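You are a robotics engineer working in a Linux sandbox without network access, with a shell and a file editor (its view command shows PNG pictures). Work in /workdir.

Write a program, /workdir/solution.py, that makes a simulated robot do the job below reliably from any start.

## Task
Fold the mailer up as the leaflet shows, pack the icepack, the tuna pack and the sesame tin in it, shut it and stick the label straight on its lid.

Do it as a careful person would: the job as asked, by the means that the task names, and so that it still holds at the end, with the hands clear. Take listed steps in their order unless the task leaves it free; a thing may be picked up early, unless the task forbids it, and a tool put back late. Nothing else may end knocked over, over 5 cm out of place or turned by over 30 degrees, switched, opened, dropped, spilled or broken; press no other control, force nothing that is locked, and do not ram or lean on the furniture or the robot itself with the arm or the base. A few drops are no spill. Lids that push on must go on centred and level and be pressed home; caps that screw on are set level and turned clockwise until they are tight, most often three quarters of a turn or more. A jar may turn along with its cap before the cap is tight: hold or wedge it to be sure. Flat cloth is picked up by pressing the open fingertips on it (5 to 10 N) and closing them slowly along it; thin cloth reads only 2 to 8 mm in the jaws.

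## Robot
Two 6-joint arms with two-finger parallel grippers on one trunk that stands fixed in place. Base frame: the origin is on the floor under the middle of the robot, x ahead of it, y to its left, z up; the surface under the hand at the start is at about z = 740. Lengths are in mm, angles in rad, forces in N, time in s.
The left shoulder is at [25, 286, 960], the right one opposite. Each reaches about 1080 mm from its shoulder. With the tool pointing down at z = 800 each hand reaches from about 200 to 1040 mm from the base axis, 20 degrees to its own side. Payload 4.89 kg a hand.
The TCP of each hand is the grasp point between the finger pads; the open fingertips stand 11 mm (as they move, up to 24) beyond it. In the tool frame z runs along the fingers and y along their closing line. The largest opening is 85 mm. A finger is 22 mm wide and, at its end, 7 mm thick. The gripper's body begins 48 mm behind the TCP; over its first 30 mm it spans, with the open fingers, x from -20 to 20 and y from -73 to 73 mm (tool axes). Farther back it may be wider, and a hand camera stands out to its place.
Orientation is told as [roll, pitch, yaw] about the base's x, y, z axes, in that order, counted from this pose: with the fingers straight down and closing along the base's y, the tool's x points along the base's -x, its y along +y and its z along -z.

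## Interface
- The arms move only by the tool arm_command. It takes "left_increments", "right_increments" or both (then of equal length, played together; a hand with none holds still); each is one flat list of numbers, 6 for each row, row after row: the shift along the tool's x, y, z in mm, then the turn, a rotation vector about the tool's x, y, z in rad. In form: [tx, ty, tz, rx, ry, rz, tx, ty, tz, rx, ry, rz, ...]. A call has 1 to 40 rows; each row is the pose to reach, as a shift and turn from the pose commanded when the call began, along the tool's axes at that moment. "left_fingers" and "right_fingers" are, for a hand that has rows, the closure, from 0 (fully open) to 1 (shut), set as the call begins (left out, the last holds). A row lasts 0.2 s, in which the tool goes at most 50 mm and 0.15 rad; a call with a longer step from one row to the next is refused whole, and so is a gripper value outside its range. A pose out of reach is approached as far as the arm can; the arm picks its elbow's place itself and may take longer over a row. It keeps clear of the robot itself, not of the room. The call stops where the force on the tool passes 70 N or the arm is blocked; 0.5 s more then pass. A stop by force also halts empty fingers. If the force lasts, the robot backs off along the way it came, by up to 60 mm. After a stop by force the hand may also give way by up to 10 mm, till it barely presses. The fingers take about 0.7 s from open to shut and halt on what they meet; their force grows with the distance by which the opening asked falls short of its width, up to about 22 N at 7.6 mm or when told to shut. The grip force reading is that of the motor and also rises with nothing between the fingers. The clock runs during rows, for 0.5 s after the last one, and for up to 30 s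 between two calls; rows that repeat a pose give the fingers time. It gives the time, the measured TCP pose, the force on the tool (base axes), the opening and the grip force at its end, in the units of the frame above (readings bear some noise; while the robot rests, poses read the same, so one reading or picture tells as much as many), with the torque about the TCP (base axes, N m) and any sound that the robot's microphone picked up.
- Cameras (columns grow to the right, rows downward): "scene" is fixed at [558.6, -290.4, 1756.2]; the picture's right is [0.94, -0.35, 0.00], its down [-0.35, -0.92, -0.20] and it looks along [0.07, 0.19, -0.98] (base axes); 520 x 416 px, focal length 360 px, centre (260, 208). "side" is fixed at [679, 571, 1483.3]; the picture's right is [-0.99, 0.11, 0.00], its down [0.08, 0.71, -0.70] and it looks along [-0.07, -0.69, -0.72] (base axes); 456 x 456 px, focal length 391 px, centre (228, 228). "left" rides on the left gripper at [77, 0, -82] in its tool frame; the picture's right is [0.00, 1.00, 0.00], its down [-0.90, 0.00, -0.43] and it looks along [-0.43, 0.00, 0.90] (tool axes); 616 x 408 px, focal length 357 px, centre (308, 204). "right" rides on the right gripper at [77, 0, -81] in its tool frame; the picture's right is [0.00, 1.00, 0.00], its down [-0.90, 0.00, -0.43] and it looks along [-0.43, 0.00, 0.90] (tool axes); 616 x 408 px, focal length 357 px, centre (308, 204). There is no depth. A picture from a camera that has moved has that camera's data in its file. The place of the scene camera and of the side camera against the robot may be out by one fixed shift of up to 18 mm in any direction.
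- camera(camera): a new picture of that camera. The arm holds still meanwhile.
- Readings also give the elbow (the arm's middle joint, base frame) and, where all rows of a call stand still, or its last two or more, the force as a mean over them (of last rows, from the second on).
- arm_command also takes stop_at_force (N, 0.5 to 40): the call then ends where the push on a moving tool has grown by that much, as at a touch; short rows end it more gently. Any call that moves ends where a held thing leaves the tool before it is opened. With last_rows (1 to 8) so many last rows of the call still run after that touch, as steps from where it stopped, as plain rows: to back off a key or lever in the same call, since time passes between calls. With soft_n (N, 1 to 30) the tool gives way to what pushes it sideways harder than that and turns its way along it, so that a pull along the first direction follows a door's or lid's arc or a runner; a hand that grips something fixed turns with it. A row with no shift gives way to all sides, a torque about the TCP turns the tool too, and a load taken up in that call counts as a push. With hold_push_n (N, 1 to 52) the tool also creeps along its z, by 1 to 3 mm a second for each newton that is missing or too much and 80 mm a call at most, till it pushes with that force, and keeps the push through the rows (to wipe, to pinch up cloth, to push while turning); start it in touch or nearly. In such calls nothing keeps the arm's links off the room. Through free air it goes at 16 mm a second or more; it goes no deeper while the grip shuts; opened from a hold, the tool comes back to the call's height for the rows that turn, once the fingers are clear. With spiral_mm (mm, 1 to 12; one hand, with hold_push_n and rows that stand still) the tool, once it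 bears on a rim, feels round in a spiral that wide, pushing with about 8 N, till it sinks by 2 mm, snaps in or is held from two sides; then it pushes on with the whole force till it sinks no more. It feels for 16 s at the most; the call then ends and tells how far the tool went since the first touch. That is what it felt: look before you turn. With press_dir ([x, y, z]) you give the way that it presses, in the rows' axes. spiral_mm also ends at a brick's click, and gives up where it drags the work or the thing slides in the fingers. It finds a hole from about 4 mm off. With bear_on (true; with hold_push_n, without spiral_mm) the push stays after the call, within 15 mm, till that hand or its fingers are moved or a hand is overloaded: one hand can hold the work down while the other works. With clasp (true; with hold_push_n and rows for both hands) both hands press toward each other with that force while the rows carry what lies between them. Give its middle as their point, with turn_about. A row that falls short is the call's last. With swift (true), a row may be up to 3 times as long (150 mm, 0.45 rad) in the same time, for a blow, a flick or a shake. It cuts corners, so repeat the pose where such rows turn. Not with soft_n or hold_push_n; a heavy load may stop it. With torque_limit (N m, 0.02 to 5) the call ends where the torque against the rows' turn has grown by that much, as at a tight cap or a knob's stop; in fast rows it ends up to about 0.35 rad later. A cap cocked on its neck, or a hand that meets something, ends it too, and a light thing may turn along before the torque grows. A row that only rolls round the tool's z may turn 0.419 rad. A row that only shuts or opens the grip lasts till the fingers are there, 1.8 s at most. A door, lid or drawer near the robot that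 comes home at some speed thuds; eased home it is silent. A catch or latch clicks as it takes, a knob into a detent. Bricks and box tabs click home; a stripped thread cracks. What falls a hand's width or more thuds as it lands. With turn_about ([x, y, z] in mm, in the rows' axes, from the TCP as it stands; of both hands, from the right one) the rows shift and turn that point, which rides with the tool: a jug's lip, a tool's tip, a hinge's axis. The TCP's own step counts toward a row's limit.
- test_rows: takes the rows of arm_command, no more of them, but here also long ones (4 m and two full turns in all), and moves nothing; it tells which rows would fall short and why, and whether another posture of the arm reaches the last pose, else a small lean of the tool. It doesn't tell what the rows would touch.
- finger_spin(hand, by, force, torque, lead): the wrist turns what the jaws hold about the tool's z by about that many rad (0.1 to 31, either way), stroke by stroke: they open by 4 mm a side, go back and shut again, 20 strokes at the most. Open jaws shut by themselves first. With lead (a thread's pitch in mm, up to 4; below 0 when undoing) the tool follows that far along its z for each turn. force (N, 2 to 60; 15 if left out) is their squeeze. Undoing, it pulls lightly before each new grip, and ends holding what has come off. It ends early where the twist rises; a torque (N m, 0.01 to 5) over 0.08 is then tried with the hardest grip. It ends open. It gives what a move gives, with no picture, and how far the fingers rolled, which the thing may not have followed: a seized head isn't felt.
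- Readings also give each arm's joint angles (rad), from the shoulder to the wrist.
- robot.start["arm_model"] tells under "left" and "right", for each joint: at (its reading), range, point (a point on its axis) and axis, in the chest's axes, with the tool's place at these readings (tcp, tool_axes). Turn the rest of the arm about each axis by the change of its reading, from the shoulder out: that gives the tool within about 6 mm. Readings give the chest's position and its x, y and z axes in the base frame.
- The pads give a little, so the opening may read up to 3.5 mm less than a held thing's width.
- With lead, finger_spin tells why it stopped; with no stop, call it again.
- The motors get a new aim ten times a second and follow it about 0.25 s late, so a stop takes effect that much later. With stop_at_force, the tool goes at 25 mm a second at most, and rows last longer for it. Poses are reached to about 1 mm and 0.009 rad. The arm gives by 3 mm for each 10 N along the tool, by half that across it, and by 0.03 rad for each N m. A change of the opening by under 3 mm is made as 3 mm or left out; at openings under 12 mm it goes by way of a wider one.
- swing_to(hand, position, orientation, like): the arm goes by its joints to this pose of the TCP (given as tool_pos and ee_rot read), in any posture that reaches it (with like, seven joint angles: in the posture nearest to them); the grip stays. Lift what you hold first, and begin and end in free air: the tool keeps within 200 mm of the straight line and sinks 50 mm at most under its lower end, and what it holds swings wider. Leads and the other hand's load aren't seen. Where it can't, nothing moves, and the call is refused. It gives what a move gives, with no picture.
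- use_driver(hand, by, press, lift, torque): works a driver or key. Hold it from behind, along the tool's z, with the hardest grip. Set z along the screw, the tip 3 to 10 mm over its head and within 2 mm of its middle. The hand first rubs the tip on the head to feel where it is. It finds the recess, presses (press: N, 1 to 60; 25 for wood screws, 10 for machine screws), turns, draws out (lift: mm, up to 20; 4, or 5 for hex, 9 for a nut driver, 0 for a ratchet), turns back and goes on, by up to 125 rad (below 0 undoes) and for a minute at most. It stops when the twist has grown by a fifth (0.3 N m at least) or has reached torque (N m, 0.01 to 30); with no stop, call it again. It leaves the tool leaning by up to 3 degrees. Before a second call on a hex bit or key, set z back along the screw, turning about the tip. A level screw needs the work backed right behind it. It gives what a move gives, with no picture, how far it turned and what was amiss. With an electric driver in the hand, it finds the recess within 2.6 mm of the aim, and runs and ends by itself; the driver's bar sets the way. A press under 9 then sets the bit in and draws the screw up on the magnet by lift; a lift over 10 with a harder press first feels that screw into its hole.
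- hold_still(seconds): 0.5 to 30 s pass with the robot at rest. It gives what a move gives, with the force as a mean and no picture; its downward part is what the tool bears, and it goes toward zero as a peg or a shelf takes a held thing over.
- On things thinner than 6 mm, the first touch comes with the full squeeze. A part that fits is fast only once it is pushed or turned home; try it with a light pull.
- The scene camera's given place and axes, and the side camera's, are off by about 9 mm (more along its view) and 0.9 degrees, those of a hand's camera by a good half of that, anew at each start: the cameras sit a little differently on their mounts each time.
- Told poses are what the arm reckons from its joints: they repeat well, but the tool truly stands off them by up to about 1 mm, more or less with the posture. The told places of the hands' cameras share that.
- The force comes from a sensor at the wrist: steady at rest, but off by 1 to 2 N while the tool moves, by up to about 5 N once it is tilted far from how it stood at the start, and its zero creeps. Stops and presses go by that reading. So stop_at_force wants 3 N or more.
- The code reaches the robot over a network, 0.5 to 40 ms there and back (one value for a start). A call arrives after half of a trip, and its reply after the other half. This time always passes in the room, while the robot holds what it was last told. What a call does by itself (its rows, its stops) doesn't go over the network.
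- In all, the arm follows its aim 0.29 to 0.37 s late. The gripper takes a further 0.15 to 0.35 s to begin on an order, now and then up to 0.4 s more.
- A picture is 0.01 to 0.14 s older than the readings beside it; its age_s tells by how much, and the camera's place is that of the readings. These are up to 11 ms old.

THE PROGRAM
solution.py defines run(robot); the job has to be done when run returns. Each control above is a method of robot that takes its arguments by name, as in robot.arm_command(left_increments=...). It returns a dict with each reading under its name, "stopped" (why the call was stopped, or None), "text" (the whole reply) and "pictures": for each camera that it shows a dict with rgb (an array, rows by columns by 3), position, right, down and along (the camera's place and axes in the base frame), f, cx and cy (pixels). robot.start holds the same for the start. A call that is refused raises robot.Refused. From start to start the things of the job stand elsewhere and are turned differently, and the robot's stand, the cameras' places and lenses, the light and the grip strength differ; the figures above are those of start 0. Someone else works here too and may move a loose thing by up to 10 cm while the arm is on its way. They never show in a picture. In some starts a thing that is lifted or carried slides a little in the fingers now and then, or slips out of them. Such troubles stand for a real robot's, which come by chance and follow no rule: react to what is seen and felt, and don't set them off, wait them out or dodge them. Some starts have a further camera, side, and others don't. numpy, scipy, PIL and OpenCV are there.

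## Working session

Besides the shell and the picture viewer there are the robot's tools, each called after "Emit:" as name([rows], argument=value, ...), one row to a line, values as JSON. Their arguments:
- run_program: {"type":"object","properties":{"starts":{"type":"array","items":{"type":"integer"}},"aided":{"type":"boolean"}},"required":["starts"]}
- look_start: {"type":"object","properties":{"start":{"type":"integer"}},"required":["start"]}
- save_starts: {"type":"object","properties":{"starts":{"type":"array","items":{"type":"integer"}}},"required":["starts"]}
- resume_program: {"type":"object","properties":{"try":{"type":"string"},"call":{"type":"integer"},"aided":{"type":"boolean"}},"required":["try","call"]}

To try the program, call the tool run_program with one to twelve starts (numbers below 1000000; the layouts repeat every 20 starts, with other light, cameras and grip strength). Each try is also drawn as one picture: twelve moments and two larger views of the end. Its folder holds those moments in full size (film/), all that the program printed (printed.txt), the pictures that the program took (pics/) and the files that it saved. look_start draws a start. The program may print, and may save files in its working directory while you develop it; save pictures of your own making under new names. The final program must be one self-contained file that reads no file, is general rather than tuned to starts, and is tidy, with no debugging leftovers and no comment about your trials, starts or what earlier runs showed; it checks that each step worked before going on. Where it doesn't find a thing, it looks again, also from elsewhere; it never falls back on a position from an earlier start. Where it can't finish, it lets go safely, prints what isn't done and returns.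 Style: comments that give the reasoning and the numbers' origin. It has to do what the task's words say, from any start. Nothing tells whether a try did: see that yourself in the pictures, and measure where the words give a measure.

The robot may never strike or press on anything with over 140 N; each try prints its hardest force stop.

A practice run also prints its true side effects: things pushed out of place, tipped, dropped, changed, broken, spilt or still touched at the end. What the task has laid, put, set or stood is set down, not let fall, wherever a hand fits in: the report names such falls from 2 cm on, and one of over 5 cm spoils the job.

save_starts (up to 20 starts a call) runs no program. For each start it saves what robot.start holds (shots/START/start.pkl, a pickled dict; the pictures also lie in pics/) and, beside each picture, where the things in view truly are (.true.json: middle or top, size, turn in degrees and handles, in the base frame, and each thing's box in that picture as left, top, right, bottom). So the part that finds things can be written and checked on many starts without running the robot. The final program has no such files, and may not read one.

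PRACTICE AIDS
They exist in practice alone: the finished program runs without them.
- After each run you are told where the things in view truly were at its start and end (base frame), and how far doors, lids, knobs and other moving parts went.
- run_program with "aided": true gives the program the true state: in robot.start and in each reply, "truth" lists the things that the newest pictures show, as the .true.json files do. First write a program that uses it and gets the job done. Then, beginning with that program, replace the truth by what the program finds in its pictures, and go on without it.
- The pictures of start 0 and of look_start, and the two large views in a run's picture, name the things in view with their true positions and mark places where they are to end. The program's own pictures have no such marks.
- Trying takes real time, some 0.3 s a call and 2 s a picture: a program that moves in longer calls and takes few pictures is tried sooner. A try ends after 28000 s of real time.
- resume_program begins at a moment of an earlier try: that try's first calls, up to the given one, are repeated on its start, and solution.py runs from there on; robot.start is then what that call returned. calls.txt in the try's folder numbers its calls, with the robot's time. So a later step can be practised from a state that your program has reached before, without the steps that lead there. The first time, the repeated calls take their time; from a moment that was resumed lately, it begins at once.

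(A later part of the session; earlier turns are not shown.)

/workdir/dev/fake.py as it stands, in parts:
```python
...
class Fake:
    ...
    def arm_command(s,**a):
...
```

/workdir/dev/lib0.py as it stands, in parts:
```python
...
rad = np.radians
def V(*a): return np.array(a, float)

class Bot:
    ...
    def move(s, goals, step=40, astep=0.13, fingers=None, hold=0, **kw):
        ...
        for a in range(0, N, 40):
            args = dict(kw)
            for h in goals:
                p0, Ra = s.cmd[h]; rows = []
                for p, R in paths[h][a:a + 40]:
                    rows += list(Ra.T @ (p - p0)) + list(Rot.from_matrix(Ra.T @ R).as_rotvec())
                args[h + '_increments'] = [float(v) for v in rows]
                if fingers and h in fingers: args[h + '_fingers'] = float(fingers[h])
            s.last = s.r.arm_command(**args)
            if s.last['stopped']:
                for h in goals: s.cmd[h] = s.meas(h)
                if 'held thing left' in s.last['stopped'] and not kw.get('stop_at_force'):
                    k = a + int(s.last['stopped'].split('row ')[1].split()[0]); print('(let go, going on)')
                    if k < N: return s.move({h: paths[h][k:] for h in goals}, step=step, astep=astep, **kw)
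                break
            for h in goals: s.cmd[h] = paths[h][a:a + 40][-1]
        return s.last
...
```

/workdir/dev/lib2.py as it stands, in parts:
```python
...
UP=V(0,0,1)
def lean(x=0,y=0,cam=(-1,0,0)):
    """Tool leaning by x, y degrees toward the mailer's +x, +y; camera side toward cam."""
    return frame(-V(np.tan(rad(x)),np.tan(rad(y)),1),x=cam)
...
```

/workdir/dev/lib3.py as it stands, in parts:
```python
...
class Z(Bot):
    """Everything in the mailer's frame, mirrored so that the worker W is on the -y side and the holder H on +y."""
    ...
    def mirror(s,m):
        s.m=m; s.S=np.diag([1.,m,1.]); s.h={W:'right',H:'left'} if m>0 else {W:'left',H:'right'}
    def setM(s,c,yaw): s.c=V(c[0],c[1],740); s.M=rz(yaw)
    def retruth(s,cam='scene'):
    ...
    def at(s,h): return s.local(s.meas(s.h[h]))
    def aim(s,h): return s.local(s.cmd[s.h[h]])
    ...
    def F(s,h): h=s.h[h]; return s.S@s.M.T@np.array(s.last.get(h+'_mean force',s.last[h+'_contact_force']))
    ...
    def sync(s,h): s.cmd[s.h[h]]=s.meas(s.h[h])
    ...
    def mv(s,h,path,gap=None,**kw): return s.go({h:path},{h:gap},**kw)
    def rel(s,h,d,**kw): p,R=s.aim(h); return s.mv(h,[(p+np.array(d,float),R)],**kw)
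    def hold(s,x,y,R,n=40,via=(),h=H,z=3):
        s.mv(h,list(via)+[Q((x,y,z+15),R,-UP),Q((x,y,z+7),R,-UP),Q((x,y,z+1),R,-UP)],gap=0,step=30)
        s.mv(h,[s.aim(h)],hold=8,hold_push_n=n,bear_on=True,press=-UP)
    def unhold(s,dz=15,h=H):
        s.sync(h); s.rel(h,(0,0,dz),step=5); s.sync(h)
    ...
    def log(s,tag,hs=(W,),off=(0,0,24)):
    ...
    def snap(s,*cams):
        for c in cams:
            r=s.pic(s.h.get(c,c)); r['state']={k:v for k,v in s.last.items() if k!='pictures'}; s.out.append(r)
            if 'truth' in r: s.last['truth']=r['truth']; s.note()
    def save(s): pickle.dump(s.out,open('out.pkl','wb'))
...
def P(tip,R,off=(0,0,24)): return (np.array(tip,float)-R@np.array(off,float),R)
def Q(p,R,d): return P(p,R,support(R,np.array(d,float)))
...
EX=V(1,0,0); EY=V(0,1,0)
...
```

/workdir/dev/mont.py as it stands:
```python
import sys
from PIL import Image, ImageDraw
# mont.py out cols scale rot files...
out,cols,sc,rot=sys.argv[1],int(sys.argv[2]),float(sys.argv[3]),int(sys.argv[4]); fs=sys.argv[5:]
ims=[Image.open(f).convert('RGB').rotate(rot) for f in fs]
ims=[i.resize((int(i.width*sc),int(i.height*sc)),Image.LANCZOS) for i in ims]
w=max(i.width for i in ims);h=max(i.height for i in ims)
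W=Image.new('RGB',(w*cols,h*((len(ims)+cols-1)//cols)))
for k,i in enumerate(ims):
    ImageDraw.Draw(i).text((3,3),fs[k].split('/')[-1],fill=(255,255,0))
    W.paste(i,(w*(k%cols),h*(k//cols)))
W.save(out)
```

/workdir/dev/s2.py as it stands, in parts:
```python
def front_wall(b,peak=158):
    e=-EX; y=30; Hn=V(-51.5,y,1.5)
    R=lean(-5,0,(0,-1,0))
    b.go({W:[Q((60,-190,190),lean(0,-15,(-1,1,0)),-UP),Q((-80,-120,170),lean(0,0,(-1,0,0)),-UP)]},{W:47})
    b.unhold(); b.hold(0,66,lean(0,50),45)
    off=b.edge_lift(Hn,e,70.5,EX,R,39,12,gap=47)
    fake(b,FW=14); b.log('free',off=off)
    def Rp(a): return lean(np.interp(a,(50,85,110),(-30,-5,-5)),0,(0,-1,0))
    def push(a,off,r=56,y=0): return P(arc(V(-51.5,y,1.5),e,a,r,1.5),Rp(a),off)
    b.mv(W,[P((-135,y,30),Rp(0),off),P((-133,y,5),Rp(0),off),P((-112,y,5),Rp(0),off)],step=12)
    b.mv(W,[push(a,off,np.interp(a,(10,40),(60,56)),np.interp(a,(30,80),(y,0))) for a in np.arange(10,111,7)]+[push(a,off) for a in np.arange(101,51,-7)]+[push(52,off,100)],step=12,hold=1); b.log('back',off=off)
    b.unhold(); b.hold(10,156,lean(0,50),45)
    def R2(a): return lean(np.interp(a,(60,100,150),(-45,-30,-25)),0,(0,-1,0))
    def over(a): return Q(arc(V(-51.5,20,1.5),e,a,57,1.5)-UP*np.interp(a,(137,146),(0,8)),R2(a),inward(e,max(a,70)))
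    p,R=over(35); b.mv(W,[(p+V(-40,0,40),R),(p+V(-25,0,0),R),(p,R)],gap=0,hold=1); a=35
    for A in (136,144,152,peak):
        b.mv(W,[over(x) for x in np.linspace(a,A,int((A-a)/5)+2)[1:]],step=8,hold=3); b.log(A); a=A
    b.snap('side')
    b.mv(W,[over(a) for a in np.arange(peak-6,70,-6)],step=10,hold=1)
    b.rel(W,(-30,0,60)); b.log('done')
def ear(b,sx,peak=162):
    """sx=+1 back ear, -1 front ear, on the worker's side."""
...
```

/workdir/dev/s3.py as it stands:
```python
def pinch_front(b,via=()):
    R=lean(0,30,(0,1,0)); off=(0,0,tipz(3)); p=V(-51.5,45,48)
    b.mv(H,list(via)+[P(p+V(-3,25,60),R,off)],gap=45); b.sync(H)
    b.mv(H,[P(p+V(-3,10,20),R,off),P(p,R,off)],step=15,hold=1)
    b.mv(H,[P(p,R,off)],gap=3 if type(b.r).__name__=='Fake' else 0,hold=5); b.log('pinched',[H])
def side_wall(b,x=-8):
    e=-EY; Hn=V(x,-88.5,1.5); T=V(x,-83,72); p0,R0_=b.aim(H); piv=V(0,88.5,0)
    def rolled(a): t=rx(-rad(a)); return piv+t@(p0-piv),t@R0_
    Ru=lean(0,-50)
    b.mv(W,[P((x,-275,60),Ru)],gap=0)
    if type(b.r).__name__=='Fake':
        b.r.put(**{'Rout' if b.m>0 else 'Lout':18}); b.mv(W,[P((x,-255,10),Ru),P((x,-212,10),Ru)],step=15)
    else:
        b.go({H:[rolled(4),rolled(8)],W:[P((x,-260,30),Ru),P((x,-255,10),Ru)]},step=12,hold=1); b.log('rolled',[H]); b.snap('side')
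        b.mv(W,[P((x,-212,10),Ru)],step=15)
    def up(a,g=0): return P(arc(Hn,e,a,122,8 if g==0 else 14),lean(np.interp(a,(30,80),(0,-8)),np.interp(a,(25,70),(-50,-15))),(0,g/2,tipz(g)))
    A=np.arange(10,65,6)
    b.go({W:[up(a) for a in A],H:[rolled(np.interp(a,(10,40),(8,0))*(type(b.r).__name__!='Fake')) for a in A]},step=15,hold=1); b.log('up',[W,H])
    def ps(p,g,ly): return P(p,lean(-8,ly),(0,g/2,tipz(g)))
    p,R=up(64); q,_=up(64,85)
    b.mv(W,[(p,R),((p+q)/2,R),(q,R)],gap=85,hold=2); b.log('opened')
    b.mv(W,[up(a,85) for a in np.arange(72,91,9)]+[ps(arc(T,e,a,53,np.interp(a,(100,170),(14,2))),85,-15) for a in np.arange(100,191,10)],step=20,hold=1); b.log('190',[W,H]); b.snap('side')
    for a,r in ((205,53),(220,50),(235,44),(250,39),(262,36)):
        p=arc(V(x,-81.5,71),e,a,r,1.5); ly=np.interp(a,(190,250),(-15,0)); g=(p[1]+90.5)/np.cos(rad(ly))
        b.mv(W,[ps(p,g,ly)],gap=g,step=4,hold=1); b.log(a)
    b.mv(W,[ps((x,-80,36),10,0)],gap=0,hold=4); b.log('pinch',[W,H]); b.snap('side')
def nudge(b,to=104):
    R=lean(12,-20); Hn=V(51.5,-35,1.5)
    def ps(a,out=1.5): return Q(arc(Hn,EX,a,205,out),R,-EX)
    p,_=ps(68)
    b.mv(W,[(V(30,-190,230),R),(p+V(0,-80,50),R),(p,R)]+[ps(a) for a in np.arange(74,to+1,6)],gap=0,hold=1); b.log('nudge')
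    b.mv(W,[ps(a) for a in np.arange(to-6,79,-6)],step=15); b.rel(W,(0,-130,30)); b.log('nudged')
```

```bash
cd /workdir; tail -n 12 runs/025_start3/calls.txt | cut -c1-260; python3 - <<'E'
import pickle
o=pickle.load(open('runs/025_start3/out.pkl','rb'))
for r in o:
    s=r['state']; print([k for k in s if k not in('truth',)][:40] if r is o[0] else '', '\n', s['text'][-330:].replace('\n',' | '))
E
ls runs/025_start3/pics; python3 dev/mont.py tmp/m.png 1 1.6 0 runs/025_start3/pics/*right.png
```

```text
77 177.6 s camera
78 179.1 s arm_command
79 180.4 s arm_command
80 181.7 s arm_command
81 182.9 s arm_command
82 184.8 s arm_command
83 187.2 s arm_command
84 187.2 s camera
85 189.1 s arm_command
86 190.1 s arm_command
87 190.2 s camera
88 190.2 s camera
['stopped', 'text', 'clock', 'left_tool_pos', 'left_ee_rot', 'left_contact_force', 'left_moment', 'left_finger_gap', 'left_gripper_force', 'left_joint angles', 'left_elbow', 'right_tool_pos', 'right_ee_rot', 'right_contact_force', 'right_moment', 'right_finger_gap', 'right_gripper_force', 'right_joint angles', 'right_elbow', "left joints allow a turn about the tool's z of", "right joints allow a turn about the tool's z of", 'chest position', 'chest axes'] 
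 ght_joint angles: [-0.438, 0.52, 0.0, 2.236, 2.299, 0.799, -0.606] | right_elbow: [253.9, -503.0, 1328.8] | left joints allow a turn about the tool's z of: [1.745, -4.363] | right joints allow a turn about the tool's z of: [3.665, -2.443] | chest position: [0.0, 0.1, 960.1] | chest axes: [[1.0, 0.0, 0.0], [0.0, 1.0, 0.0], [0.0, 0.0, 1.0]]
 
 0.1, 0.05, -0.02] | right_finger_gap: 85.3 | right_gripper_force: 0.5 | right_joint angles: [0.26, 0.428, 0.0, 2.149, 2.78, 1.36, 0.316] | right_elbow: [228.2, -368.2, 1346.9] | right joints allow a turn about the tool's z of: [2.618, -3.316] | chest position: [0.0, 0.1, 960.1] | chest axes: [[1.0, 0.0, 0.0], [0.0, 1.0, 0.0], [0.0, 0.0, 1.0]]
 
 2, 0.12, -0.14] | right_finger_gap: 9.6 | right_gripper_force: 23.7 | right_joint angles: [0.361, 0.445, 0.0, 2.07, 2.642, 1.623, 0.377] | right_elbow: [228.1, -348.9, 1344.0] | right joints allow a turn about the tool's z of: [2.618, -3.316] | chest position: [0.0, 0.1, 960.1] | chest axes: [[1.0, 0.0, 0.0], [0.0, 1.0, 0.0], [0.0, 0.0, 1.0]]
 
 01, 0.04, 0.0] | right_finger_gap: 30.4 | right_gripper_force: 0.0 | right_joint angles: [0.361, 0.286, 0.0, 2.012, 2.428, 1.623, 0.377] | right_elbow: [170.0, -371.0, 1368.1] | right joints allow a turn about the tool's z of: [2.618, -3.316] | chest position: [0.0, 0.1, 960.1] | chest axes: [[1.0, 0.0, 0.0], [0.0, 1.0, 0.0], [0.0, 0.0, 1.0]]
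 
 01, 0.04, 0.0] | right_finger_gap: 30.4 | right_gripper_force: 0.0 | right_joint angles: [0.361, 0.286, 0.0, 2.012, 2.428, 1.623, 0.377] | right_elbow: [170.0, -371.0, 1368.1] | right joints allow a turn about the tool's z of: [2.618, -3.316] | chest position: [0.0, 0.1, 960.1] | chest axes: [[1.0, 0.0, 0.0], [0.0, 1.0, 0.0], [0.0, 0.0, 1.0]]
098_side.json
098_side.png
104_side.json
104_side.png
112_side.json
112_side.png
115_right.json
115_right.png
116_side.json
116_side.png
```

View /workdir/tmp/m.png

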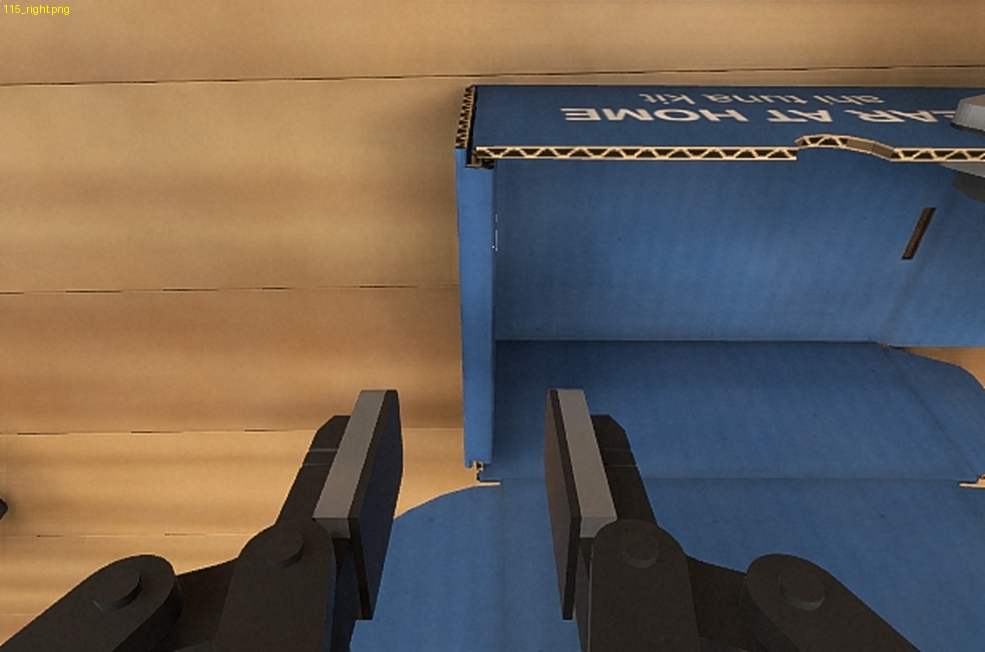

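```bash
cd /workdir; python3 - <<'E'
import re
s=open('dev/lib0.py').read()
s=s.replace("""            s.last = s.r.arm_command(**args)
""","""            s.last = s.r.arm_command(**args)
            for ln in s.last['text'].split('\\n'):
                if any(w in ln.lower() for w in ('sound','click','heard','thud')): print('   ~~',ln[:120])
""")
open('dev/lib0.py','w').write(s)
E
cat > dev/e10.py <<'E'
def run(robot):
    b = Z(robot); b.setM((537.1,-29.8),rad(-1.2))
    R=lean(-5,0)
    b.mv(W,[Q((0,-83.5,85),R,-UP)],gap=0,hold=3)
    for z in (74,72,70,68,66,64):
        b.mv(W,[Q((0,-83.5,z),R,-UP)],step=3,hold=2); b.log(z)
    b.rel(W,(0,0,40)); b.snap(W,'side'); b.log('end')
    b.save()
E
dev/mk e10
```

```text
(no output)
```

Emit:
resume_program(try="runs/025_start3", call=88, aided=true)

```text
start 3: the program ran to its end; ended at 201 s after 10 calls; force stops 0; side effects: kit box front is still touched; kit box flap is still touched; picture: runs/026_start3/film.png
truly, at the start (base frame, mm): mailer middle [530.0, -29.0, 741.0], turned -93.0 degrees; icepack middle [795.0, 201.0, 752.0], turned -140.0 degrees; mailer inside top [534.0, -29.0, 743.0], turned -93.0 degrees; tuna pack middle [689.0, 328.0, 752.0], turned -140.0 degrees; sesame tin middle [742.0, 265.0, 752.0], turned -140.0 degrees; label middle [595.0, -463.0, 815.0], turned -75.0 degrees; mailer right back ear middle [609.0, -141.0, 741.0], turned to 0.0 degrees (shut 90.0, open 0.0); mailer right inner wall middle [520.0, -228.0, 741.0], turned to -0.0 degrees (shut 90.0, open 0.0); mailer right wall top middle [521.0, -191.0, 741.0], turned to -0.0 degrees (shut 90.0, open 0.0); mailer right lid wing middle [695.0, -141.0, 741.0], turned to 0.0 degrees (shut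 90.0, open 0.0); mailer right outer wall middle [523.0, -153.0, 741.0], turned to -0.0 degrees (shut 90.0, open 0.0); goods tray middle [742.0, 265.0, 744.0], turned -140.0 degrees; label feeder middle [653.0, -447.0, 777.0], turned -75.0 degrees; mailer back wall middle [616.0, -34.0, 741.0], turned to -0.0 degrees (shut 90.0, open 0.0); mailer right front ear middle [439.0, -132.0, 741.0], turned to -0.0 degrees (shut 90.0, open 0.0); mailer lid middle [701.0, -38.0, 741.0], turned to -0.0 degrees (shut 90.0, open 0.0)
truly, at the end (base frame, mm): mailer middle [537.0, -29.0, 742.0], turned -91.0 degrees; icepack middle [795.0, 201.0, 752.0], turned -140.0 degrees; mailer inside top [541.0, -30.0, 743.0], turned -91.0 degrees; tuna pack middle [689.0, 328.0, 752.0], turned -140.0 degrees; sesame tin middle [742.0, 265.0, 752.0], turned -140.0 degrees; label middle [595.0, -463.0, 815.0], turned -75.0 degrees; mailer right lid wing middle [588.0, -133.0, 861.0], turned to 0.9 degrees (shut 90.0, open 0.0); mailer right wall top middle [535.0, -115.0, 812.0], turned to 94.9 degrees (shut 90.0, open 0.0); mailer left front ear middle [481.0, 79.0, 776.0], turned to -16.2 degrees (shut 90.0, open 0.0); mailer front wall middle [485.0, -28.0, 777.0], turned to 89.8 degrees (shut 90.0, open 0.0); mailer right inner wall middle [535.0, -111.0, 777.0], turned to 84.5 degrees (shut 90.0, open 0.0); mailer right outer wall middle [535.0, -118.0, 777.0], turned to 89.6 degrees (shut 90.0, open 0.0); mailer right back ear middle [565.0, -115.0, 776.0], turned to 89.4 degrees (shut 90.0, open 0.0); mailer lid middle [591.0, -31.0, 862.0], turned to 2.2 degrees (shut 90.0, open 0.0); mailer right front ear middle [506.0, -114.0, 776.0], turned to 89.5 degrees (shut 90.0, open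 0.0); mailer left outer wall middle [540.0, 94.0, 742.0], turned to 0.6 degrees (shut 90.0, open 0.0)
truly, parts that move: mailer right back ear turns from 90 (shut) to 0 (open) degrees: 0 at the start, 0 to 90 on the way, 89.4 at the end; mailer right inner wall turns from 90 (shut) to 0 (open) degrees: -0 at the start, -0 to 109 on the way, 84.5 at the end; mailer right wall top turns from 90 (shut) to 0 (open) degrees: -0 at the start, -0 to 94.9 on the way, 94.9 at the end; mailer right lid wing turns from 90 (shut) to 0 (open) degrees: 0 at the start, 0 to 1 on the way, 0.9 at the end; mailer right outer wall turns from 90 (shut) to 0 (open) degrees: -0 at the start, -0 to 90.3 on the way, 89.6 at the end; mailer back wall turns from 90 (shut) to 0 (open) degrees: -0 at the start, -0 to 92.8 on the way, 83 at the end; mailer right front ear turns from 90 (shut) to 0 (open) degrees: -0 at the start, -0 to 89.9 on the way, 89.5 at the end; mailer lid turns from 90 (shut) to 0 (open) degrees: -0 at the start, -0 to 16.7 on the way, 2.2 at the end
   ~~ heard: click
[74] t=194 |W [7.5 -83.2 75.1] F[0. 0.1 3.4] g0.0 |M[-0. 1. 2.] -91 t0 FW=90 LID=3 Lfe=-16 Rfe=90 Rbe=89 Rout=90 Rtop=80 Rin=99 heard:click
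[72] t=195 |W [7.4 -83.1 74.7] F[-0.9 -0.4 7.9] g0.0 |M[-0. 1. 2.] -91 t0 FW=90 LID=3 Lfe=-16 Rfe=90 Rbe=90 Rout=90 Rtop=80 Rin=99
[70] t=196 |W [7.4 -83. 74.3] F[-1. -0.4 10.2] g0.0 |M[-0. 1. 2.] -91 t0 FW=90 LID=3 Lfe=-16 Rfe=90 Rbe=90 Rout=90 Rtop=84 Rin=95
[68] t=197 |W [7.5 -82.4 73.8] F[-1.6 -0.3 14.3] g0.0 |M[-0. 1. 2.] -91 t0 FW=90 LID=2 Lfe=-16 Rfe=90 Rbe=90 Rout=90 Rtop=90 Rin=89
[66] t=199 |W [7.5 -82.8 73.6] F[-0.7 1.1 17. ] g0.0 |M[-0. 1. 2.] -91 t0 FW=90 LID=2 Lfe=-16 Rfe=90 Rbe=89 Rout=90 Rtop=94 Rin=86
[64] t=200 |W [7.5 -82.7 73.3] F[-2.1 0.4 22.5] g0.0 |M[-0. 1. 2.] -91 t0 FW=90 LID=2 Lfe=-16 Rfe=90 Rbe=89 Rout=90 Rtop=95 Rin=84
[end] t=201 |W [7.7 -83.5 104. ] F[0.1 0.2 -0.4] g0.0 |M[-0. 1. 2.] -91 t0 FW=90 LID=2 Lfe=-16 Rfe=90 Rbe=89 Rout=90 Rtop=95 Rin=84
```

```bash
cd /workdir; cut -c1-170 runs/020_start3/printed.txt | head -14; cut -c1-170 runs/023_start3/printed.txt | head -9
```

```text
pose [530. -29.] -3.0
edge lift: table 0.9 edge 1.0 [ 3.8 -1.6 -0.1]
[lifted] t=23 |W [147.6 -101.5 122.2] F[3.6 -2.2 0.8] g46.1 |M[0. 0. 2.] -93 t0 BW=42 LID=12 Rwing=6
[free] t=26 |W [162.7 -133.6 140.1] F[-0.3 0.3 0.2] g0.0 |M[0. 0. 2.] -93 t0 BW=10
[under] t=29 |W [243.6 -56.4 15.1] F[0.3 1. 0.3] g0.0 |M[0. 0. 2.] -93 t0 BW=14
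[120] t=34 |W [-36.3 -41.3 168.7] F[1.2 0.8 0.1] g0.0 |M[0. 0. 2.] -93 t0 BW=115 LID=8 Ltop=3
[slid] t=37 |W [32.2 29.4 50. ] F[0.8 0. 2.4] g0.0 |M[0. 0. 2.] -93 t0 BW=120 Ltop=3
[136] t=39 |W [17.4 29.3 45.2] F[3.7 0.8 1.4] g0.0 |M[0. 0. 2.] -93 t0 BW=135 Ltop=3
[144] t=41 |W [12.2 29.2 39.2] F[2.6 -0.1 15.2] g0.0 |M[0. 0. 1.] -93 t0 BW=142 Lbe=-11 Ltop=3 Rbe=-11
[152] t=43 |W [9.4 29.6 34.9] F[7. 0.5 23.1] g0.0 |M[0. 0. 1.] -93 t0 BW=148 Lbe=-23 Ltop=3 Rbe=-23
[160] t=44 |W [7.5 29.5 31.4] F[8.2 0.1 30.9] g0.0 |M[0. 0. 1.] -93 t0 BW=152 Lbe=-36 Ltop=3 Rbe=-36
[done] t=51 |W [98.9 -120.9 188.4] F[-0.4 1.5 0.7] g0.0 |M[0. 0. 2.] -93 t0 BW=86 Lbe=-17 Ltop=2
[done] t=51 |W [98.9 -120.9 188.4] F[-0.4 1.5 0.7] g0.0 |M[0. 0. 2.] -93 t0 BW=86 Lbe=-17 Ltop=2
pose [530. -29.] -3.0
edge: table 0.8 edge 2.4 [-9.6  0.   3.6]
[lift] t=74 |W [-102.3 28.2 45.3] F[-10.5 0.5 4.3] g48.4 |M[1. -0. 1.] -93 t0 FW=40 BW=86 Lbe=-17
[free] t=75 |W [-110.7 28.8 54.5] F[0.2 0.1 0. ] g46.7 |M[1. -0. 1.] -93 t0 FW=14 BW=86 Lbe=-17
[back] t=84 |W [-114. -0.1 78.8] F[0.7 0.1 0.7] g46.7 |M[1. -0. 1.] -93 t0 FW=49 BW=86 Lbe=-17
[136] t=97 |W [-17.4 19.8 39.7] F[-2. 0.4 2.5] g0.0 |M[1. 1. 2.] -93 t0 FW=134 BW=85 Lbe=-17
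[144] t=99 |W [-12.1 20.1 33.5] F[-3.4 -2.4 15.6] g0.0 |M[1. 1. 1.] -93 t0 FW=142 BW=85 Lfe=-10 Lbe=-17 Rfe=-9
[152] t=100 |W [-8.5 20. 28.7] F[-14.4 -2.4 23.5] g0.0 |M[1. 1. 1.] -93 t0 FW=148 BW=85 Lfe=-23 Lbe=-17 Rfe=-23
[158] t=102 |W [-1.3 20.6 26. ] F[-16.7 -3.7 22.8] g0.0 |M[7. 1. 1.] -91 t0 FW=152 BW=85 Lfe=-36 Lbe=-17 Rfe=-36
[done] t=107 |W [-104.4 19.8 102.9] F[0.6 -0.9 0.1] g0.0 |M[7. 1. 2.] -91 t0 FW=86 BW=85 Lfe=-16 Lbe=-17 Rfe=-16
```

```bash
cd /workdir; cat > dev/e10.py <<'E'
def run(robot):
    b = Z(robot); b.setM((537.1,-29.8),rad(-1.2))
    b.rel(W,(0,0,-10),step=3)
    for k in range(7):
        b.rel(W,(0,0,-3),hold=1); b.log(k,[W])
        if b.F(W)[2]>55: break
    b.rel(W,(0,0,18),step=4)
    b.mv(W,[b.aim(W)],gap=30,hold=3); b.log('open'); b.rel(W,(0,0,80)); b.log('end')
E
dev/mk e10
```

```text
(no output)
```

Emit:
resume_program(try="runs/023_start3", call=80, aided=true)

```text
start 3: the program ran to its end; ended at 192 s after 11 calls; force stops 0; side effects: kit box front is still touched; picture: runs/027_start3/film.png
truly, at the start (base frame, mm): mailer middle [530.0, -29.0, 741.0], turned -93.0 degrees; icepack middle [795.0, 201.0, 752.0], turned -140.0 degrees; mailer inside top [534.0, -29.0, 743.0], turned -93.0 degrees; tuna pack middle [689.0, 328.0, 752.0], turned -140.0 degrees; sesame tin middle [742.0, 265.0, 752.0], turned -140.0 degrees; label middle [595.0, -463.0, 815.0], turned -75.0 degrees; mailer right back ear middle [609.0, -141.0, 741.0], turned to 0.0 degrees (shut 90.0, open 0.0); mailer right inner wall middle [520.0, -228.0, 741.0], turned to -0.0 degrees (shut 90.0, open 0.0); mailer right wall top middle [521.0, -191.0, 741.0], turned to -0.0 degrees (shut 90.0, open 0.0); mailer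 right lid wing middle [695.0, -141.0, 741.0], turned to 0.0 degrees (shut 90.0, open 0.0); mailer right outer wall middle [523.0, -153.0, 741.0], turned to -0.0 degrees (shut 90.0, open 0.0); goods tray middle [742.0, 265.0, 744.0], turned -140.0 degrees; label feeder middle [653.0, -447.0, 777.0], turned -75.0 degrees; mailer back wall middle [616.0, -34.0, 741.0], turned to -0.0 degrees (shut 90.0, open 0.0); mailer right front ear middle [439.0, -132.0, 741.0], turned to -0.0 degrees (shut 90.0, open 0.0); mailer lid middle [701.0, -38.0, 741.0], turned to -0.0 degrees (shut 90.0, open 0.0)
truly, at the end (base frame, mm): mailer middle [536.0, -30.0, 742.0], turned -91.0 degrees; icepack middle [795.0, 201.0, 752.0], turned -140.0 degrees; mailer inside top [540.0, -30.0, 743.0], turned -91.0 degrees; tuna pack middle [689.0, 328.0, 752.0], turned -140.0 degrees; sesame tin middle [742.0, 265.0, 752.0], turned -140.0 degrees; label middle [595.0, -463.0, 815.0], turned -75.0 degrees; mailer right wall top middle [535.0, -115.0, 812.0], turned to 76.6 degrees (shut 90.0, open 0.0); mailer left front ear middle [481.0, 79.0, 775.0], turned to -16.2 degrees (shut 90.0, open 0.0); mailer front wall middle [485.0, -28.0, 777.0], turned to 89.3 degrees (shut 90.0, open 0.0); mailer right lid wing middle [603.0, -134.0, 859.0], turned to 0.9 degrees (shut 90.0, open 0.0); mailer right inner wall middle [535.0, -111.0, 779.0], turned to 102.6 degrees (shut 90.0, open 0.0); mailer right outer wall middle [535.0, -118.0, 777.0], turned to 89.7 degrees (shut 90.0, open 0.0); mailer right front ear middle [505.0, -114.0, 776.0], turned to 89.5 degrees (shut 90.0, open 0.0); mailer right back ear middle [569.0, -115.0, 778.0], turned to 89.7 degrees (shut 90.0, open 0.0); mailer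 left outer wall middle [539.0, 94.0, 742.0], turned to 0.6 degrees (shut 90.0, open 0.0); mailer lid middle [606.0, -31.0, 860.0], turned to 0.8 degrees (shut 90.0, open 0.0)
truly, parts that move: mailer right back ear turns from 90 (shut) to 0 (open) degrees: 0 at the start, 0 to 89.9 on the way, 89.7 at the end; mailer right inner wall turns from 90 (shut) to 0 (open) degrees: -0 at the start, -0 to 110.6 on the way, 102.6 at the end; mailer right wall top turns from 90 (shut) to 0 (open) degrees: -0 at the start, -0 to 79.3 on the way, 76.6 at the end; mailer right lid wing turns from 90 (shut) to 0 (open) degrees: 0 at the start, 0 to 1 on the way, 0.9 at the end; mailer right outer wall turns from 90 (shut) to 0 (open) degrees: -0 at the start, -0 to 90 on the way, 89.7 at the end; mailer back wall turns from 90 (shut) to 0 (open) degrees: -0 at the start, -0 to 81.3 on the way, 81.3 at the end; mailer right front ear turns from 90 (shut) to 0 (open) degrees: -0 at the start, -0 to 89.5 on the way, 89.5 at the end; mailer lid turns from 90 (shut) to 0 (open) degrees: -0 at the start, -0 to 0.8 on the way, 0.8 at the end
[0] t=180 |W [-7.8 -84.8 33.8] F[-5.8 -3.5 27.6] g9.3 |M[-1. 1. 2.] -91 t0 FW=90 BW=80 Lfe=-16 Rfe=90 Rbe=90 Rout=90 Rtop=70 Rin=110
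[1] t=181 |W [-7.5 -84.7 33.9] F[-6.4 -4. 31.9] g9.3 |M[-1. 1. 2.] -91 t0 FW=90 BW=80 Lfe=-16 Rfe=90 Rbe=90 Rout=90 Rtop=70 Rin=110
[2] t=182 |W [-7.4 -84.7 33.7] F[-5.9 -3.9 40.1] g9.3 |M[-1. 1. 2.] -91 t0 FW=90 BW=80 Lfe=-16 Rfe=90 Rbe=90 Rout=90 Rtop=70 Rin=110
!! short by 20.0 230.1, -348.2, 1343.0]
right joints allow a turn about the tool's z of: [2.618, -3.316]
chest position: [-0.8, 0.1, 960.0]
chest axes: [[1.0, 0.0, 0.0009], [0.0, 1.0, -0.0001], [-0.0009, 0.0001, 1.0]]
[3] t=183 |W [-7.2 -84.6 33.6] F[-7.9 -5.4 47.1] g9.3 |M[-0. 1. 2.] -91 t0 FW=89 BW=80 Lfe=-16 Rfe=90 Rbe=90 Rout=90 Rtop=71 Rin=109
[4] t=184 |W [-6.6 -84.2 32.2] F[-8.4 -5.4 49.3] g9.6 |M[-0. 1. 2.] -91 t0 FW=89 BW=80 Lfe=-16 Rfe=90 Rbe=90 Rout=90 Rtop=74 Rin=106
[5] t=185 |W [-6. -84.2 29.4] F[-6.2 -5. 50.1] g9.6 |M[-0. 1. 2.] -91 t0 FW=89 BW=80 Lfe=-16 Rfe=90 Rbe=90 Rout=90 Rtop=76 Rin=104
[6] t=186 |W [-5.6 -84. 26.3] F[-5.4 -4.6 50.5] g9.6 |M[-0. 1. 2.] -91 t0 FW=89 BW=81 Lfe=-16 Rfe=90 Rbe=90 Rout=90 Rtop=79 Rin=102
[open] t=191 |W [-6.2 -84.6 26.2] F[-0.1 -0.1 0.7] g30.4 |M[-0. 1. 2.] -91 t0 FW=89 BW=81 Lfe=-16 Rfe=90 Rbe=90 Rout=90 Rtop=77 Rin=102
!! short by 20.0 bow: [178.9, -366.9, 1365.0]
right joints allow a turn about the tool's z of: [2.618, -3.316]
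chest position: [-0.0, -0.1, 959.9]
chest axes: [[1.0, -0.0001, 0.0], [0.0001, 1.0, 0.0], [0.0, 0.0, 1.0]]
[end] t=192 |W [-6.9 -84.3 102.8] F[0.2 -0.1 0.2] g30.4 |M[-1. -0. 2.] -91 t0 FW=89 Lfe=-16 Rfe=90 Rbe=90 Rout=90 Rtop=77 Rin=103
```

```bash
cd /workdir; cat > dev/e10.py <<'E'
def run(robot):
    b = Z(robot); b.setM((537.1,-29.8),rad(-1.2))
    off=(0,0,8); p=b.aim(W)[0]+b.aim(W)[1]@V(*off)
    def ps(lx,dz): return P(p-UP*dz,lean(lx,0),off)
    for lx,dz in ((-8,6),(-14,9),(-4,11),(-14,13),(-8,15)):
        b.mv(W,[ps(lx,dz)],astep=0.06,step=3,hold=1); b.log(lx,[W,H])
    b.mv(W,[b.at(W)],step=4)
    b.mv(W,[b.aim(W)],gap=30,hold=3); b.log('open'); b.rel(W,(0,0,80)); b.log('end')
E
dev/mk e10
```

```text
(no output)
```

Emit:
resume_program(try="runs/023_start3", call=80, aided=true)

```text
start 3: the program ran to its end; ended at 189 s after 8 calls; force stops 0; side effects: kit box front is still touched; picture: runs/028_start3/film.png
truly, at the start (base frame, mm): mailer middle [530.0, -29.0, 741.0], turned -93.0 degrees; icepack middle [795.0, 201.0, 752.0], turned -140.0 degrees; mailer inside top [534.0, -29.0, 743.0], turned -93.0 degrees; tuna pack middle [689.0, 328.0, 752.0], turned -140.0 degrees; sesame tin middle [742.0, 265.0, 752.0], turned -140.0 degrees; label middle [595.0, -463.0, 815.0], turned -75.0 degrees; mailer right back ear middle [609.0, -141.0, 741.0], turned to 0.0 degrees (shut 90.0, open 0.0); mailer right inner wall middle [520.0, -228.0, 741.0], turned to -0.0 degrees (shut 90.0, open 0.0); mailer right wall top middle [521.0, -191.0, 741.0], turned to -0.0 degrees (shut 90.0, open 0.0); mailer right lid wing middle [695.0, -141.0, 741.0], turned to 0.0 degrees (shut 90.0, open 0.0); mailer right outer wall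 middle [523.0, -153.0, 741.0], turned to -0.0 degrees (shut 90.0, open 0.0); goods tray middle [742.0, 265.0, 744.0], turned -140.0 degrees; label feeder middle [653.0, -447.0, 777.0], turned -75.0 degrees; mailer back wall middle [616.0, -34.0, 741.0], turned to -0.0 degrees (shut 90.0, open 0.0); mailer right front ear middle [439.0, -132.0, 741.0], turned to -0.0 degrees (shut 90.0, open 0.0); mailer lid middle [701.0, -38.0, 741.0], turned to -0.0 degrees (shut 90.0, open 0.0)
truly, at the end (base frame, mm): mailer middle [536.0, -29.0, 742.0], turned -91.0 degrees; icepack middle [795.0, 201.0, 752.0], turned -140.0 degrees; mailer inside top [540.0, -30.0, 743.0], turned -91.0 degrees; tuna pack middle [689.0, 328.0, 752.0], turned -140.0 degrees; sesame tin middle [742.0, 265.0, 752.0], turned -140.0 degrees; label middle [595.0, -463.0, 815.0], turned -75.0 degrees; mailer left front ear middle [481.0, 79.0, 775.0], turned to -16.2 degrees (shut 90.0, open 0.0); mailer right inner wall middle [534.0, -130.0, 816.0], turned to 66.7 degrees (shut 90.0, open 0.0); mailer front wall middle [485.0, -28.0, 776.0], turned to 89.4 degrees (shut 90.0, open 0.0); mailer right lid wing middle [606.0, -134.0, 859.0], turned to 1.0 degrees (shut 90.0, open 0.0); mailer right wall top middle [533.0, -162.0, 800.0], turned to 39.1 degrees (shut 90.0, open 0.0); mailer right front ear middle [505.0, -115.0, 775.0], turned to 87.3 degrees (shut 90.0, open 0.0); mailer right back ear middle [569.0, -118.0, 779.0], turned to 83.6 degrees (shut 90.0, open 0.0); mailer left outer wall middle [539.0, 94.0, 742.0], turned to 0.5 degrees (shut 90.0, open 0.0); mailer right outer wall middle [534.0, -140.0, 769.0], turned to 51.3 degrees (shut 90.0, open 0.0); mailer lid middle [609.0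, -31.0, 860.0], turned to 0.7 degrees (shut 90.0, open 0.0)
truly, parts that move: mailer right back ear turns from 90 (shut) to 0 (open) degrees: 0 at the start, 0 to 89.9 on the way, 83.6 at the end; mailer right inner wall turns from 90 (shut) to 0 (open) degrees: -0 at the start, -0 to 112.1 on the way, 66.7 at the end; mailer right wall top turns from 90 (shut) to 0 (open) degrees: -0 at the start, -0 to 69.6 on the way, 39.1 at the end; mailer right lid wing turns from 90 (shut) to 0 (open) degrees: 0 at the start, 0 to 1 on the way, 1 at the end; mailer right outer wall turns from 90 (shut) to 0 (open) degrees: -0 at the start, -0 to 90.1 on the way, 51.3 at the end; mailer back wall turns from 90 (shut) to 0 (open) degrees: -0 at the start, -0 to 80.1 on the way, 80.1 at the end; mailer right front ear turns from 90 (shut) to 0 (open) degrees: -0 at the start, -0 to 89.6 on the way, 87.3 at the end; mailer lid turns from 90 (shut) to 0 (open) degrees: -0 at the start, -0 to 0.7 on the way, 0.7 at the end
[-8] t=179 |W [-7.6 -84.7 33.9] F[-1.9 -0.3 9. ] g9.3 |H [-51.6 45.4 48. ] F[0.1 -0.4 -1. ] g3.2 |M[-1. 1. 2.] -91 t0 FW=90 BW=79 Lfe=-16 Rfe=90 Rbe=90 Rout=90 Rtop=70 Rin=110
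[-14] t=180 |W [-7. -84.5 33.2] F[-0.5 -2.2 15.2] g9.3 |H [-51.6 45.5 48.1] F[-0.3 0.8 -0.1] g2.9 |M[-1. 1. 2.] -91 t0 FW=90 BW=80 Lfe=-16 Rfe=90 Rbe=90 Rout=90 Rtop=69 Rin=111
[-4] t=182 |W [-7. -84.5 32.2] F[0. -2.3 15.2] g9.3 |H [-51.5 45.8 48.3] F[-0.3 1.2 -0.2] g2.9 |M[-0. 1. 2.] -91 t0 FW=90 BW=80 Lfe=-16 Rfe=90 Rbe=90 Rout=90 Rtop=68 Rin=112
[-14] t=183 |W [-6.6 -84.4 31. ] F[1.1 -1.7 18.7] g9.3 |H [-51.6 45.7 48.3] F[-0.1 0.9 -0.2] g2.9 |M[-0. 1. 2.] -91 t0 FW=90 BW=80 Lfe=-16 Rfe=90 Rbe=90 Rout=90 Rtop=68 Rin=112
[-8] t=184 |W [-6.7 -84.2 30.5] F[-1.6 -2.2 21.3] g9.3 |H [-51.6 45.7 48.3] F[-0.3 0.9 0. ] g2.9 |M[-0. 1. 2.] -91 t0 FW=89 BW=80 Lfe=-16 Rfe=90 Rbe=90 Rout=90 Rtop=68 Rin=112
[open] t=188 |W [-6.7 -83.6 31.1] F[0.4 0.5 0.9] g30.4 |M[-0. -0. 2.] -91 t0 FW=90 BW=80 Lfe=-16 Rfe=89 Rbe=89 Rout=89 Rtop=62 Rin=102
[end] t=189 |W [-6.4 -84.5 111.2] F[0.3 0.2 -0.2] g29.9 |M[-1. 1. 2.] -91 t0 FW=89 Lfe=-16 Rfe=87 Rbe=84 Rout=51 Rtop=39 Rin=67
```

```bash
cd /workdir; python3 - <<'E'
s=open('dev/s2.py').read()
a=s.index("    for A in (136,144,152,peak):"); c=s.index("    b.mv(W,[over(a) for a in np.arange(peak-6,70,-6)]")
s=s[:a]+"""    dx=0
    for A in (136,141,146,150,peak):
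        b.mv(W,[(over(x)[0]+EX*dx,over(x)[1]) for x in np.linspace(a,A,int((A-a)/5)+2)[1:]],step=8,hold=2); b.log(A); a=A
        dx+=0.2*(b.F(W)[0]+2)-0.8*(A>140)
"""+s[c:]
s=s.replace("peak=158","peak=154")
open('dev/s2.py','w').write(s)
s=open('dev/s3.py').read()
s=s.replace("gap=45); b.sync(H)","gap=58); b.sync(H)")
s=s.replace("b.log('rolled',[H]); b.snap('side')","b.log('rolled',[H])").replace("b.log('190',[W,H]); b.snap('side')","b.log('190')")
s=s.replace("b.mv(W,[ps(p,g,ly)],gap=g,step=4,hold=1); b.log(a)","b.mv(W,[ps(p,g,ly)],gap=g,step=4,hold=1)")
s=s.replace("b.log('pinch',[W,H]); b.snap('side')","""b.log('pinch')
    b.mv(W,[b.aim(W)],hold=14,hold_push_n=52,press=-UP); b.log('slip')
    b.rel(W,(0,0,1),hold=1); b.mv(W,[b.aim(W)],gap=30,hold=3); b.sync(W)
    R=lean(-5,0); b.mv(W,[P((x,-84,95),lean(-8,0))]); b.log('open')
    b.mv(W,[Q((0,-84,84),R,-UP)],gap=0,hold=3)
    b.mv(W,[Q((0,-84,z),R,-UP) for z in (76,73,70,67)],step=3,hold=2); b.log('seat')
    b.rel(W,(0,0,30),step=10)""")
s=s.replace("def nudge(b,to=104)","def nudge(b,to=108)")
open('dev/s3.py','w').write(s)
E
cat > dev/e10.py <<'E'
def park(b,h):
    s=1 if h==H else -1
    b.mv(h,[P((-10,s*230,170),lean(0,s*40))])
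def run(robot):
    b = Z(robot); b.setM((530,-29.5),rad(-3.2))
    front_wall(b); b.retruth()
    b.mv(W,[Q((-100,-200,170),lean(0,-30),-UP),Q((0,-220,150),lean(0,-50),-UP)],gap=0)
    ear(b,1); ear(b,-1); b.retruth()
    b.unhold(); park(b,H)
    b.mirror(-1); b.hold(0,156,lean(0,50),30)
    ear(b,1); ear(b,-1); b.retruth(); nudge(b)
    for m in (-1,1):
        b.mirror(m)
        if m<0: b.unhold()
        pinch_front(b,[Q((-10,170,130),lean(0,45),-UP),Q((-50,130,150),lean(0,35,(-1,1,0)),-UP)])
        b.mv(W,[P((-8,-260,200),lean(0,-40))])
        side_wall(b)
        b.mv(H,[b.aim(H)],gap=30,hold=2); b.rel(H,(0,35,60)); b.mv(H,[P((-50,130,170),lean(0,35,(-1,1,0))),P((-10,230,170),lean(0,40))]); park(b,W); b.retruth(); b.log('end')
    b.snap('side'); b.save()
E
dev/mk e10
```

```text
(no output)
```

Emit:
resume_program(try="runs/020_start3", call=21, aided=true)

```text
start 3: the program ran to its end; ended at 293 s after 115 calls; force stops 0; side effects: none; picture: runs/029_start3/film.png
truly, at the start (base frame, mm): mailer middle [530.0, -29.0, 741.0], turned -93.0 degrees; icepack middle [795.0, 201.0, 752.0], turned -140.0 degrees; mailer inside top [534.0, -29.0, 743.0], turned -93.0 degrees; tuna pack middle [689.0, 328.0, 752.0], turned -140.0 degrees; sesame tin middle [742.0, 265.0, 752.0], turned -140.0 degrees; label middle [595.0, -463.0, 815.0], turned -75.0 degrees; mailer right back ear middle [609.0, -141.0, 741.0], turned to 0.0 degrees (shut 90.0, open 0.0); mailer right inner wall middle [520.0, -228.0, 741.0], turned to -0.0 degrees (shut 90.0, open 0.0); mailer right wall top middle [521.0, -191.0, 741.0], turned to -0.0 degrees (shut 90.0, open 0.0); mailer right lid wing middle [695.0, -141.0, 741.0], turned to 0.0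 degrees (shut 90.0, open 0.0); mailer right outer wall middle [523.0, -153.0, 741.0], turned to -0.0 degrees (shut 90.0, open 0.0); goods tray middle [742.0, 265.0, 744.0], turned -140.0 degrees; label feeder middle [653.0, -447.0, 777.0], turned -75.0 degrees; mailer back wall middle [616.0, -34.0, 741.0], turned to -0.0 degrees (shut 90.0, open 0.0); mailer right front ear middle [439.0, -132.0, 741.0], turned to -0.0 degrees (shut 90.0, open 0.0); mailer lid middle [701.0, -38.0, 741.0], turned to -0.0 degrees (shut 90.0, open 0.0)
truly, at the end (base frame, mm): mailer middle [520.0, 155.0, 741.0], turned -92.0 degrees; icepack middle [795.0, 201.0, 752.0], turned -140.0 degrees; mailer inside top [524.0, 155.0, 743.0], turned -92.0 degrees; tuna pack middle [689.0, 328.0, 752.0], turned -140.0 degrees; sesame tin middle [742.0, 265.0, 752.0], turned -140.0 degrees; label middle [595.0, -463.0, 815.0], turned -75.0 degrees; mailer left lid wing middle [574.0, 256.0, 861.0], turned to -0.0 degrees (shut 90.0, open 0.0); mailer left wall top middle [522.0, 240.0, 812.0], turned to 89.3 degrees (shut 90.0, open 0.0); mailer left outer wall middle [522.0, 244.0, 777.0], turned to 89.6 degrees (shut 90.0, open 0.0); mailer left inner wall middle [522.0, 236.0, 777.0], turned to 90.2 degrees (shut 90.0, open 0.0); mailer left front ear middle [494.0, 241.0, 775.0], turned to 89.5 degrees (shut 90.0, open 0.0); mailer left back ear middle [552.0, 239.0, 775.0], turned to 89.4 degrees (shut 90.0, open 0.0); mailer tuck flap middle [569.0, 153.0, 943.0], turned to 1.0 degrees (shut 90.0, open 0.0); mailer lid middle [571.0, 153.0, 861.0], turned to 2.2 degrees (shut 90.0, open 0.0); mailer right inner wall middle [513.0, -44.0, 743.0], turned to -0.0 degrees (shut 90.0,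 open 0.0); mailer right lid wing middle [567.0, 51.0, 861.0], turned to 0.9 degrees (shut 90.0, open 0.0)
truly, parts that move: mailer right back ear turns from 90 (shut) to 0 (open) degrees: 0 at the start, -17.3 to 156.9 on the way, 82.3 at the end; mailer right inner wall turns from 90 (shut) to 0 (open) degrees: -0 at the start, -0 to 0.1 on the way, -0 at the end; mailer right wall top turns from 90 (shut) to 0 (open) degrees: -0 at the start, -0 to 1.3 on the way, 1.2 at the end; mailer right lid wing turns from 90 (shut) to 0 (open) degrees: 0 at the start, 0 to 1 on the way, 0.9 at the end; mailer right outer wall turns from 90 (shut) to 0 (open) degrees: -0 at the start, -0.1 to 7.7 on the way, 0.4 at the end; mailer back wall turns from 90 (shut) to 0 (open) degrees: -0 at the start, -0 to 92.7 on the way, 89 at the end; mailer right front ear turns from 90 (shut) to 0 (open) degrees: -0 at the start, -28.8 to 159.2 on the way, 79.1 at the end; mailer lid turns from 90 (shut) to 0 (open) degrees: -0 at the start, -0 to 16.8 on the way, 2.2 at the end
M[-1. 1. 2.] -93 t0 FW=90 Lfe=90 Lbe=90 Lout=90 Ltop=70 Lin=110 Rfe=84 Rbe=82
   ~~ heard: click
[slip] t=220 |W [-5.3 -83.6 14.6] F[-5.3 -2. 36.9] g9.3 |M[-2. 2. 2.] -93 t0 FW=90 BW=88 Lfe=90 Lbe=90 Lout=90 Ltop=95 Lin=86 Rfe=84 Rbe=82 heard:click
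[open] t=225 |W [-9.2 -84.9 77.7] F[-0.3 0.3 0.1] g30.4 |M[-1. 2. 2.] -93 t0 FW=90 Lfe=90 Lbe=89 Lout=90 Ltop=94 Lin=86 Rfe=84 Rbe=82
[seat] t=229 |W [6.1 -83.4 67. ] F[-8.9 -0.8 38.8] g9.6 |M[-1. 2. 2.] -93 t0 FW=90 LID=2 Lfe=90 Lbe=90 Lout=90 Ltop=94 Lin=86 Rfe=84 Rbe=82
!! short by 20.0 right_elbow: [219.0, -384.0, 1352.0]
left joints allow a turn about the tool's z of: [3.316, -2.618]
chest position: [-0.3, -0.1, 960.1]
chest axes: [[1.0, 0.0, 0.0], [0.0, 1.0, 0.0], [0.0, 0.0, 1.0]]
pose [518.  94.] -2.0
[end] t=239 |W [12.6 -107.5 173.1] F[0.1 0.1 -0.2] g9.9 |M[0. 0. 171.] -92 t36 FW=90 BW=89 LID=2 Lfe=90 Lbe=90 Lout=90 Ltop=90 Lin=90
[pinched] t=248 |H [-52.1 45. 47.6] F[-0.4 0.1 1.3] g2.9 |M[-1. 59. 2.] -92 t0 FW=90 BW=89 LID=2 Lfe=90 Lbe=89 Lout=90 Ltop=89 Lin=90 Rfe=84 Rbe=82
[rolled] t=252 |H [-51.4 52. 56.1] F[-0.3 -3.1 8.4] g2.9 |M[-0. 63. 9.] -92 t5 FW=90 BW=89 LID=2 Lfe=90 Lbe=89 Lout=90 Ltop=89 Lin=90 Rfe=84 Rbe=82
[up] t=256 |W [-8.5 -149.1 108.3] F[0. -0.3 1. ] g0.0 |H [-51.5 45.2 49.6] F[-0.7 0.4 4.5] g2.9 |M[-1. 61. 4.] -92 t2 FW=90 BW=89 LID=2 Lfe=90 Lbe=89 Lout=90 Ltop=89 Lin=90 Rfe=84 Rbe=82
[opened] t=259 |W [-6.7 -190.7 78.6] F[0.2 0.4 0.8] g84.7 |M[-1. 61. 4.] -92 t2 FW=90 BW=89 LID=2 Lfe=90 Lout=90 Ltop=89 Lin=90 Rfe=84 Rbe=82
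[190] t=262 |W [-6.8 -68.1 41.2] F[-0.4 -0.1 1.1] g84.7 |M[-1. 61. 4.] -92 t2 FW=90 Lfe=90 Ltop=89 Lin=90 Rfe=84 Rbe=82 Rout=2
[pinch] t=271 |W [-7.9 -85.2 35.5] F[-0. -0.4 0.3] g0.0 |M[-1. 61. 4.] -92 t1 FW=90 Lfe=90 Ltop=89 Lin=90 Rfe=64 Rbe=82
[slip] t=274 |W [-7.6 -85.1 3.9] F[-5.1 -6. 29.4] g0.0 |M[-1. 61. 4.] -92 t2 FW=90 BW=89 Lfe=90 Ltop=89 Lin=90 Rfe=64 Rbe=82
!! short by 22.0 bow: [219.9, -306.1, 1337.0]
right joints allow a turn about the tool's z of: [2.443, -3.665]
chest position: [-0.1, -0.1, 960.0]
chest axes: [[1.0, 0.0, 0.0001], [0.0, 1.0, 0.0], [-0.0001, 0.0, 1.0]]
[open] t=279 |W [-8.8 -84.6 72.9] F[-0.1 -0.2 -0.1] g29.9 |M[-1. 61. 4.] -92 t1 FW=90 BW=89 Lfe=90 Ltop=89 Lin=90 Rfe=79 Rbe=82
[seat] t=283 |W [7.3 -83.6 68. ] F[0.1 -0.5 0.4] g0.0 |M[-1. 61. 4.] -92 t1 FW=90 Lfe=90 Ltop=89 Lin=90 Rfe=79 Rbe=82
pose [520. 155.] -2.0
[end] t=293 |W [-10.2 -290.7 171.3] F[-0.6 0.3 0.4] g0.0 |M[0. 0. 1.] -92 t0 LID=2 Lfe=90 Lbe=89 Lout=90 Ltop=89 Lin=90
```

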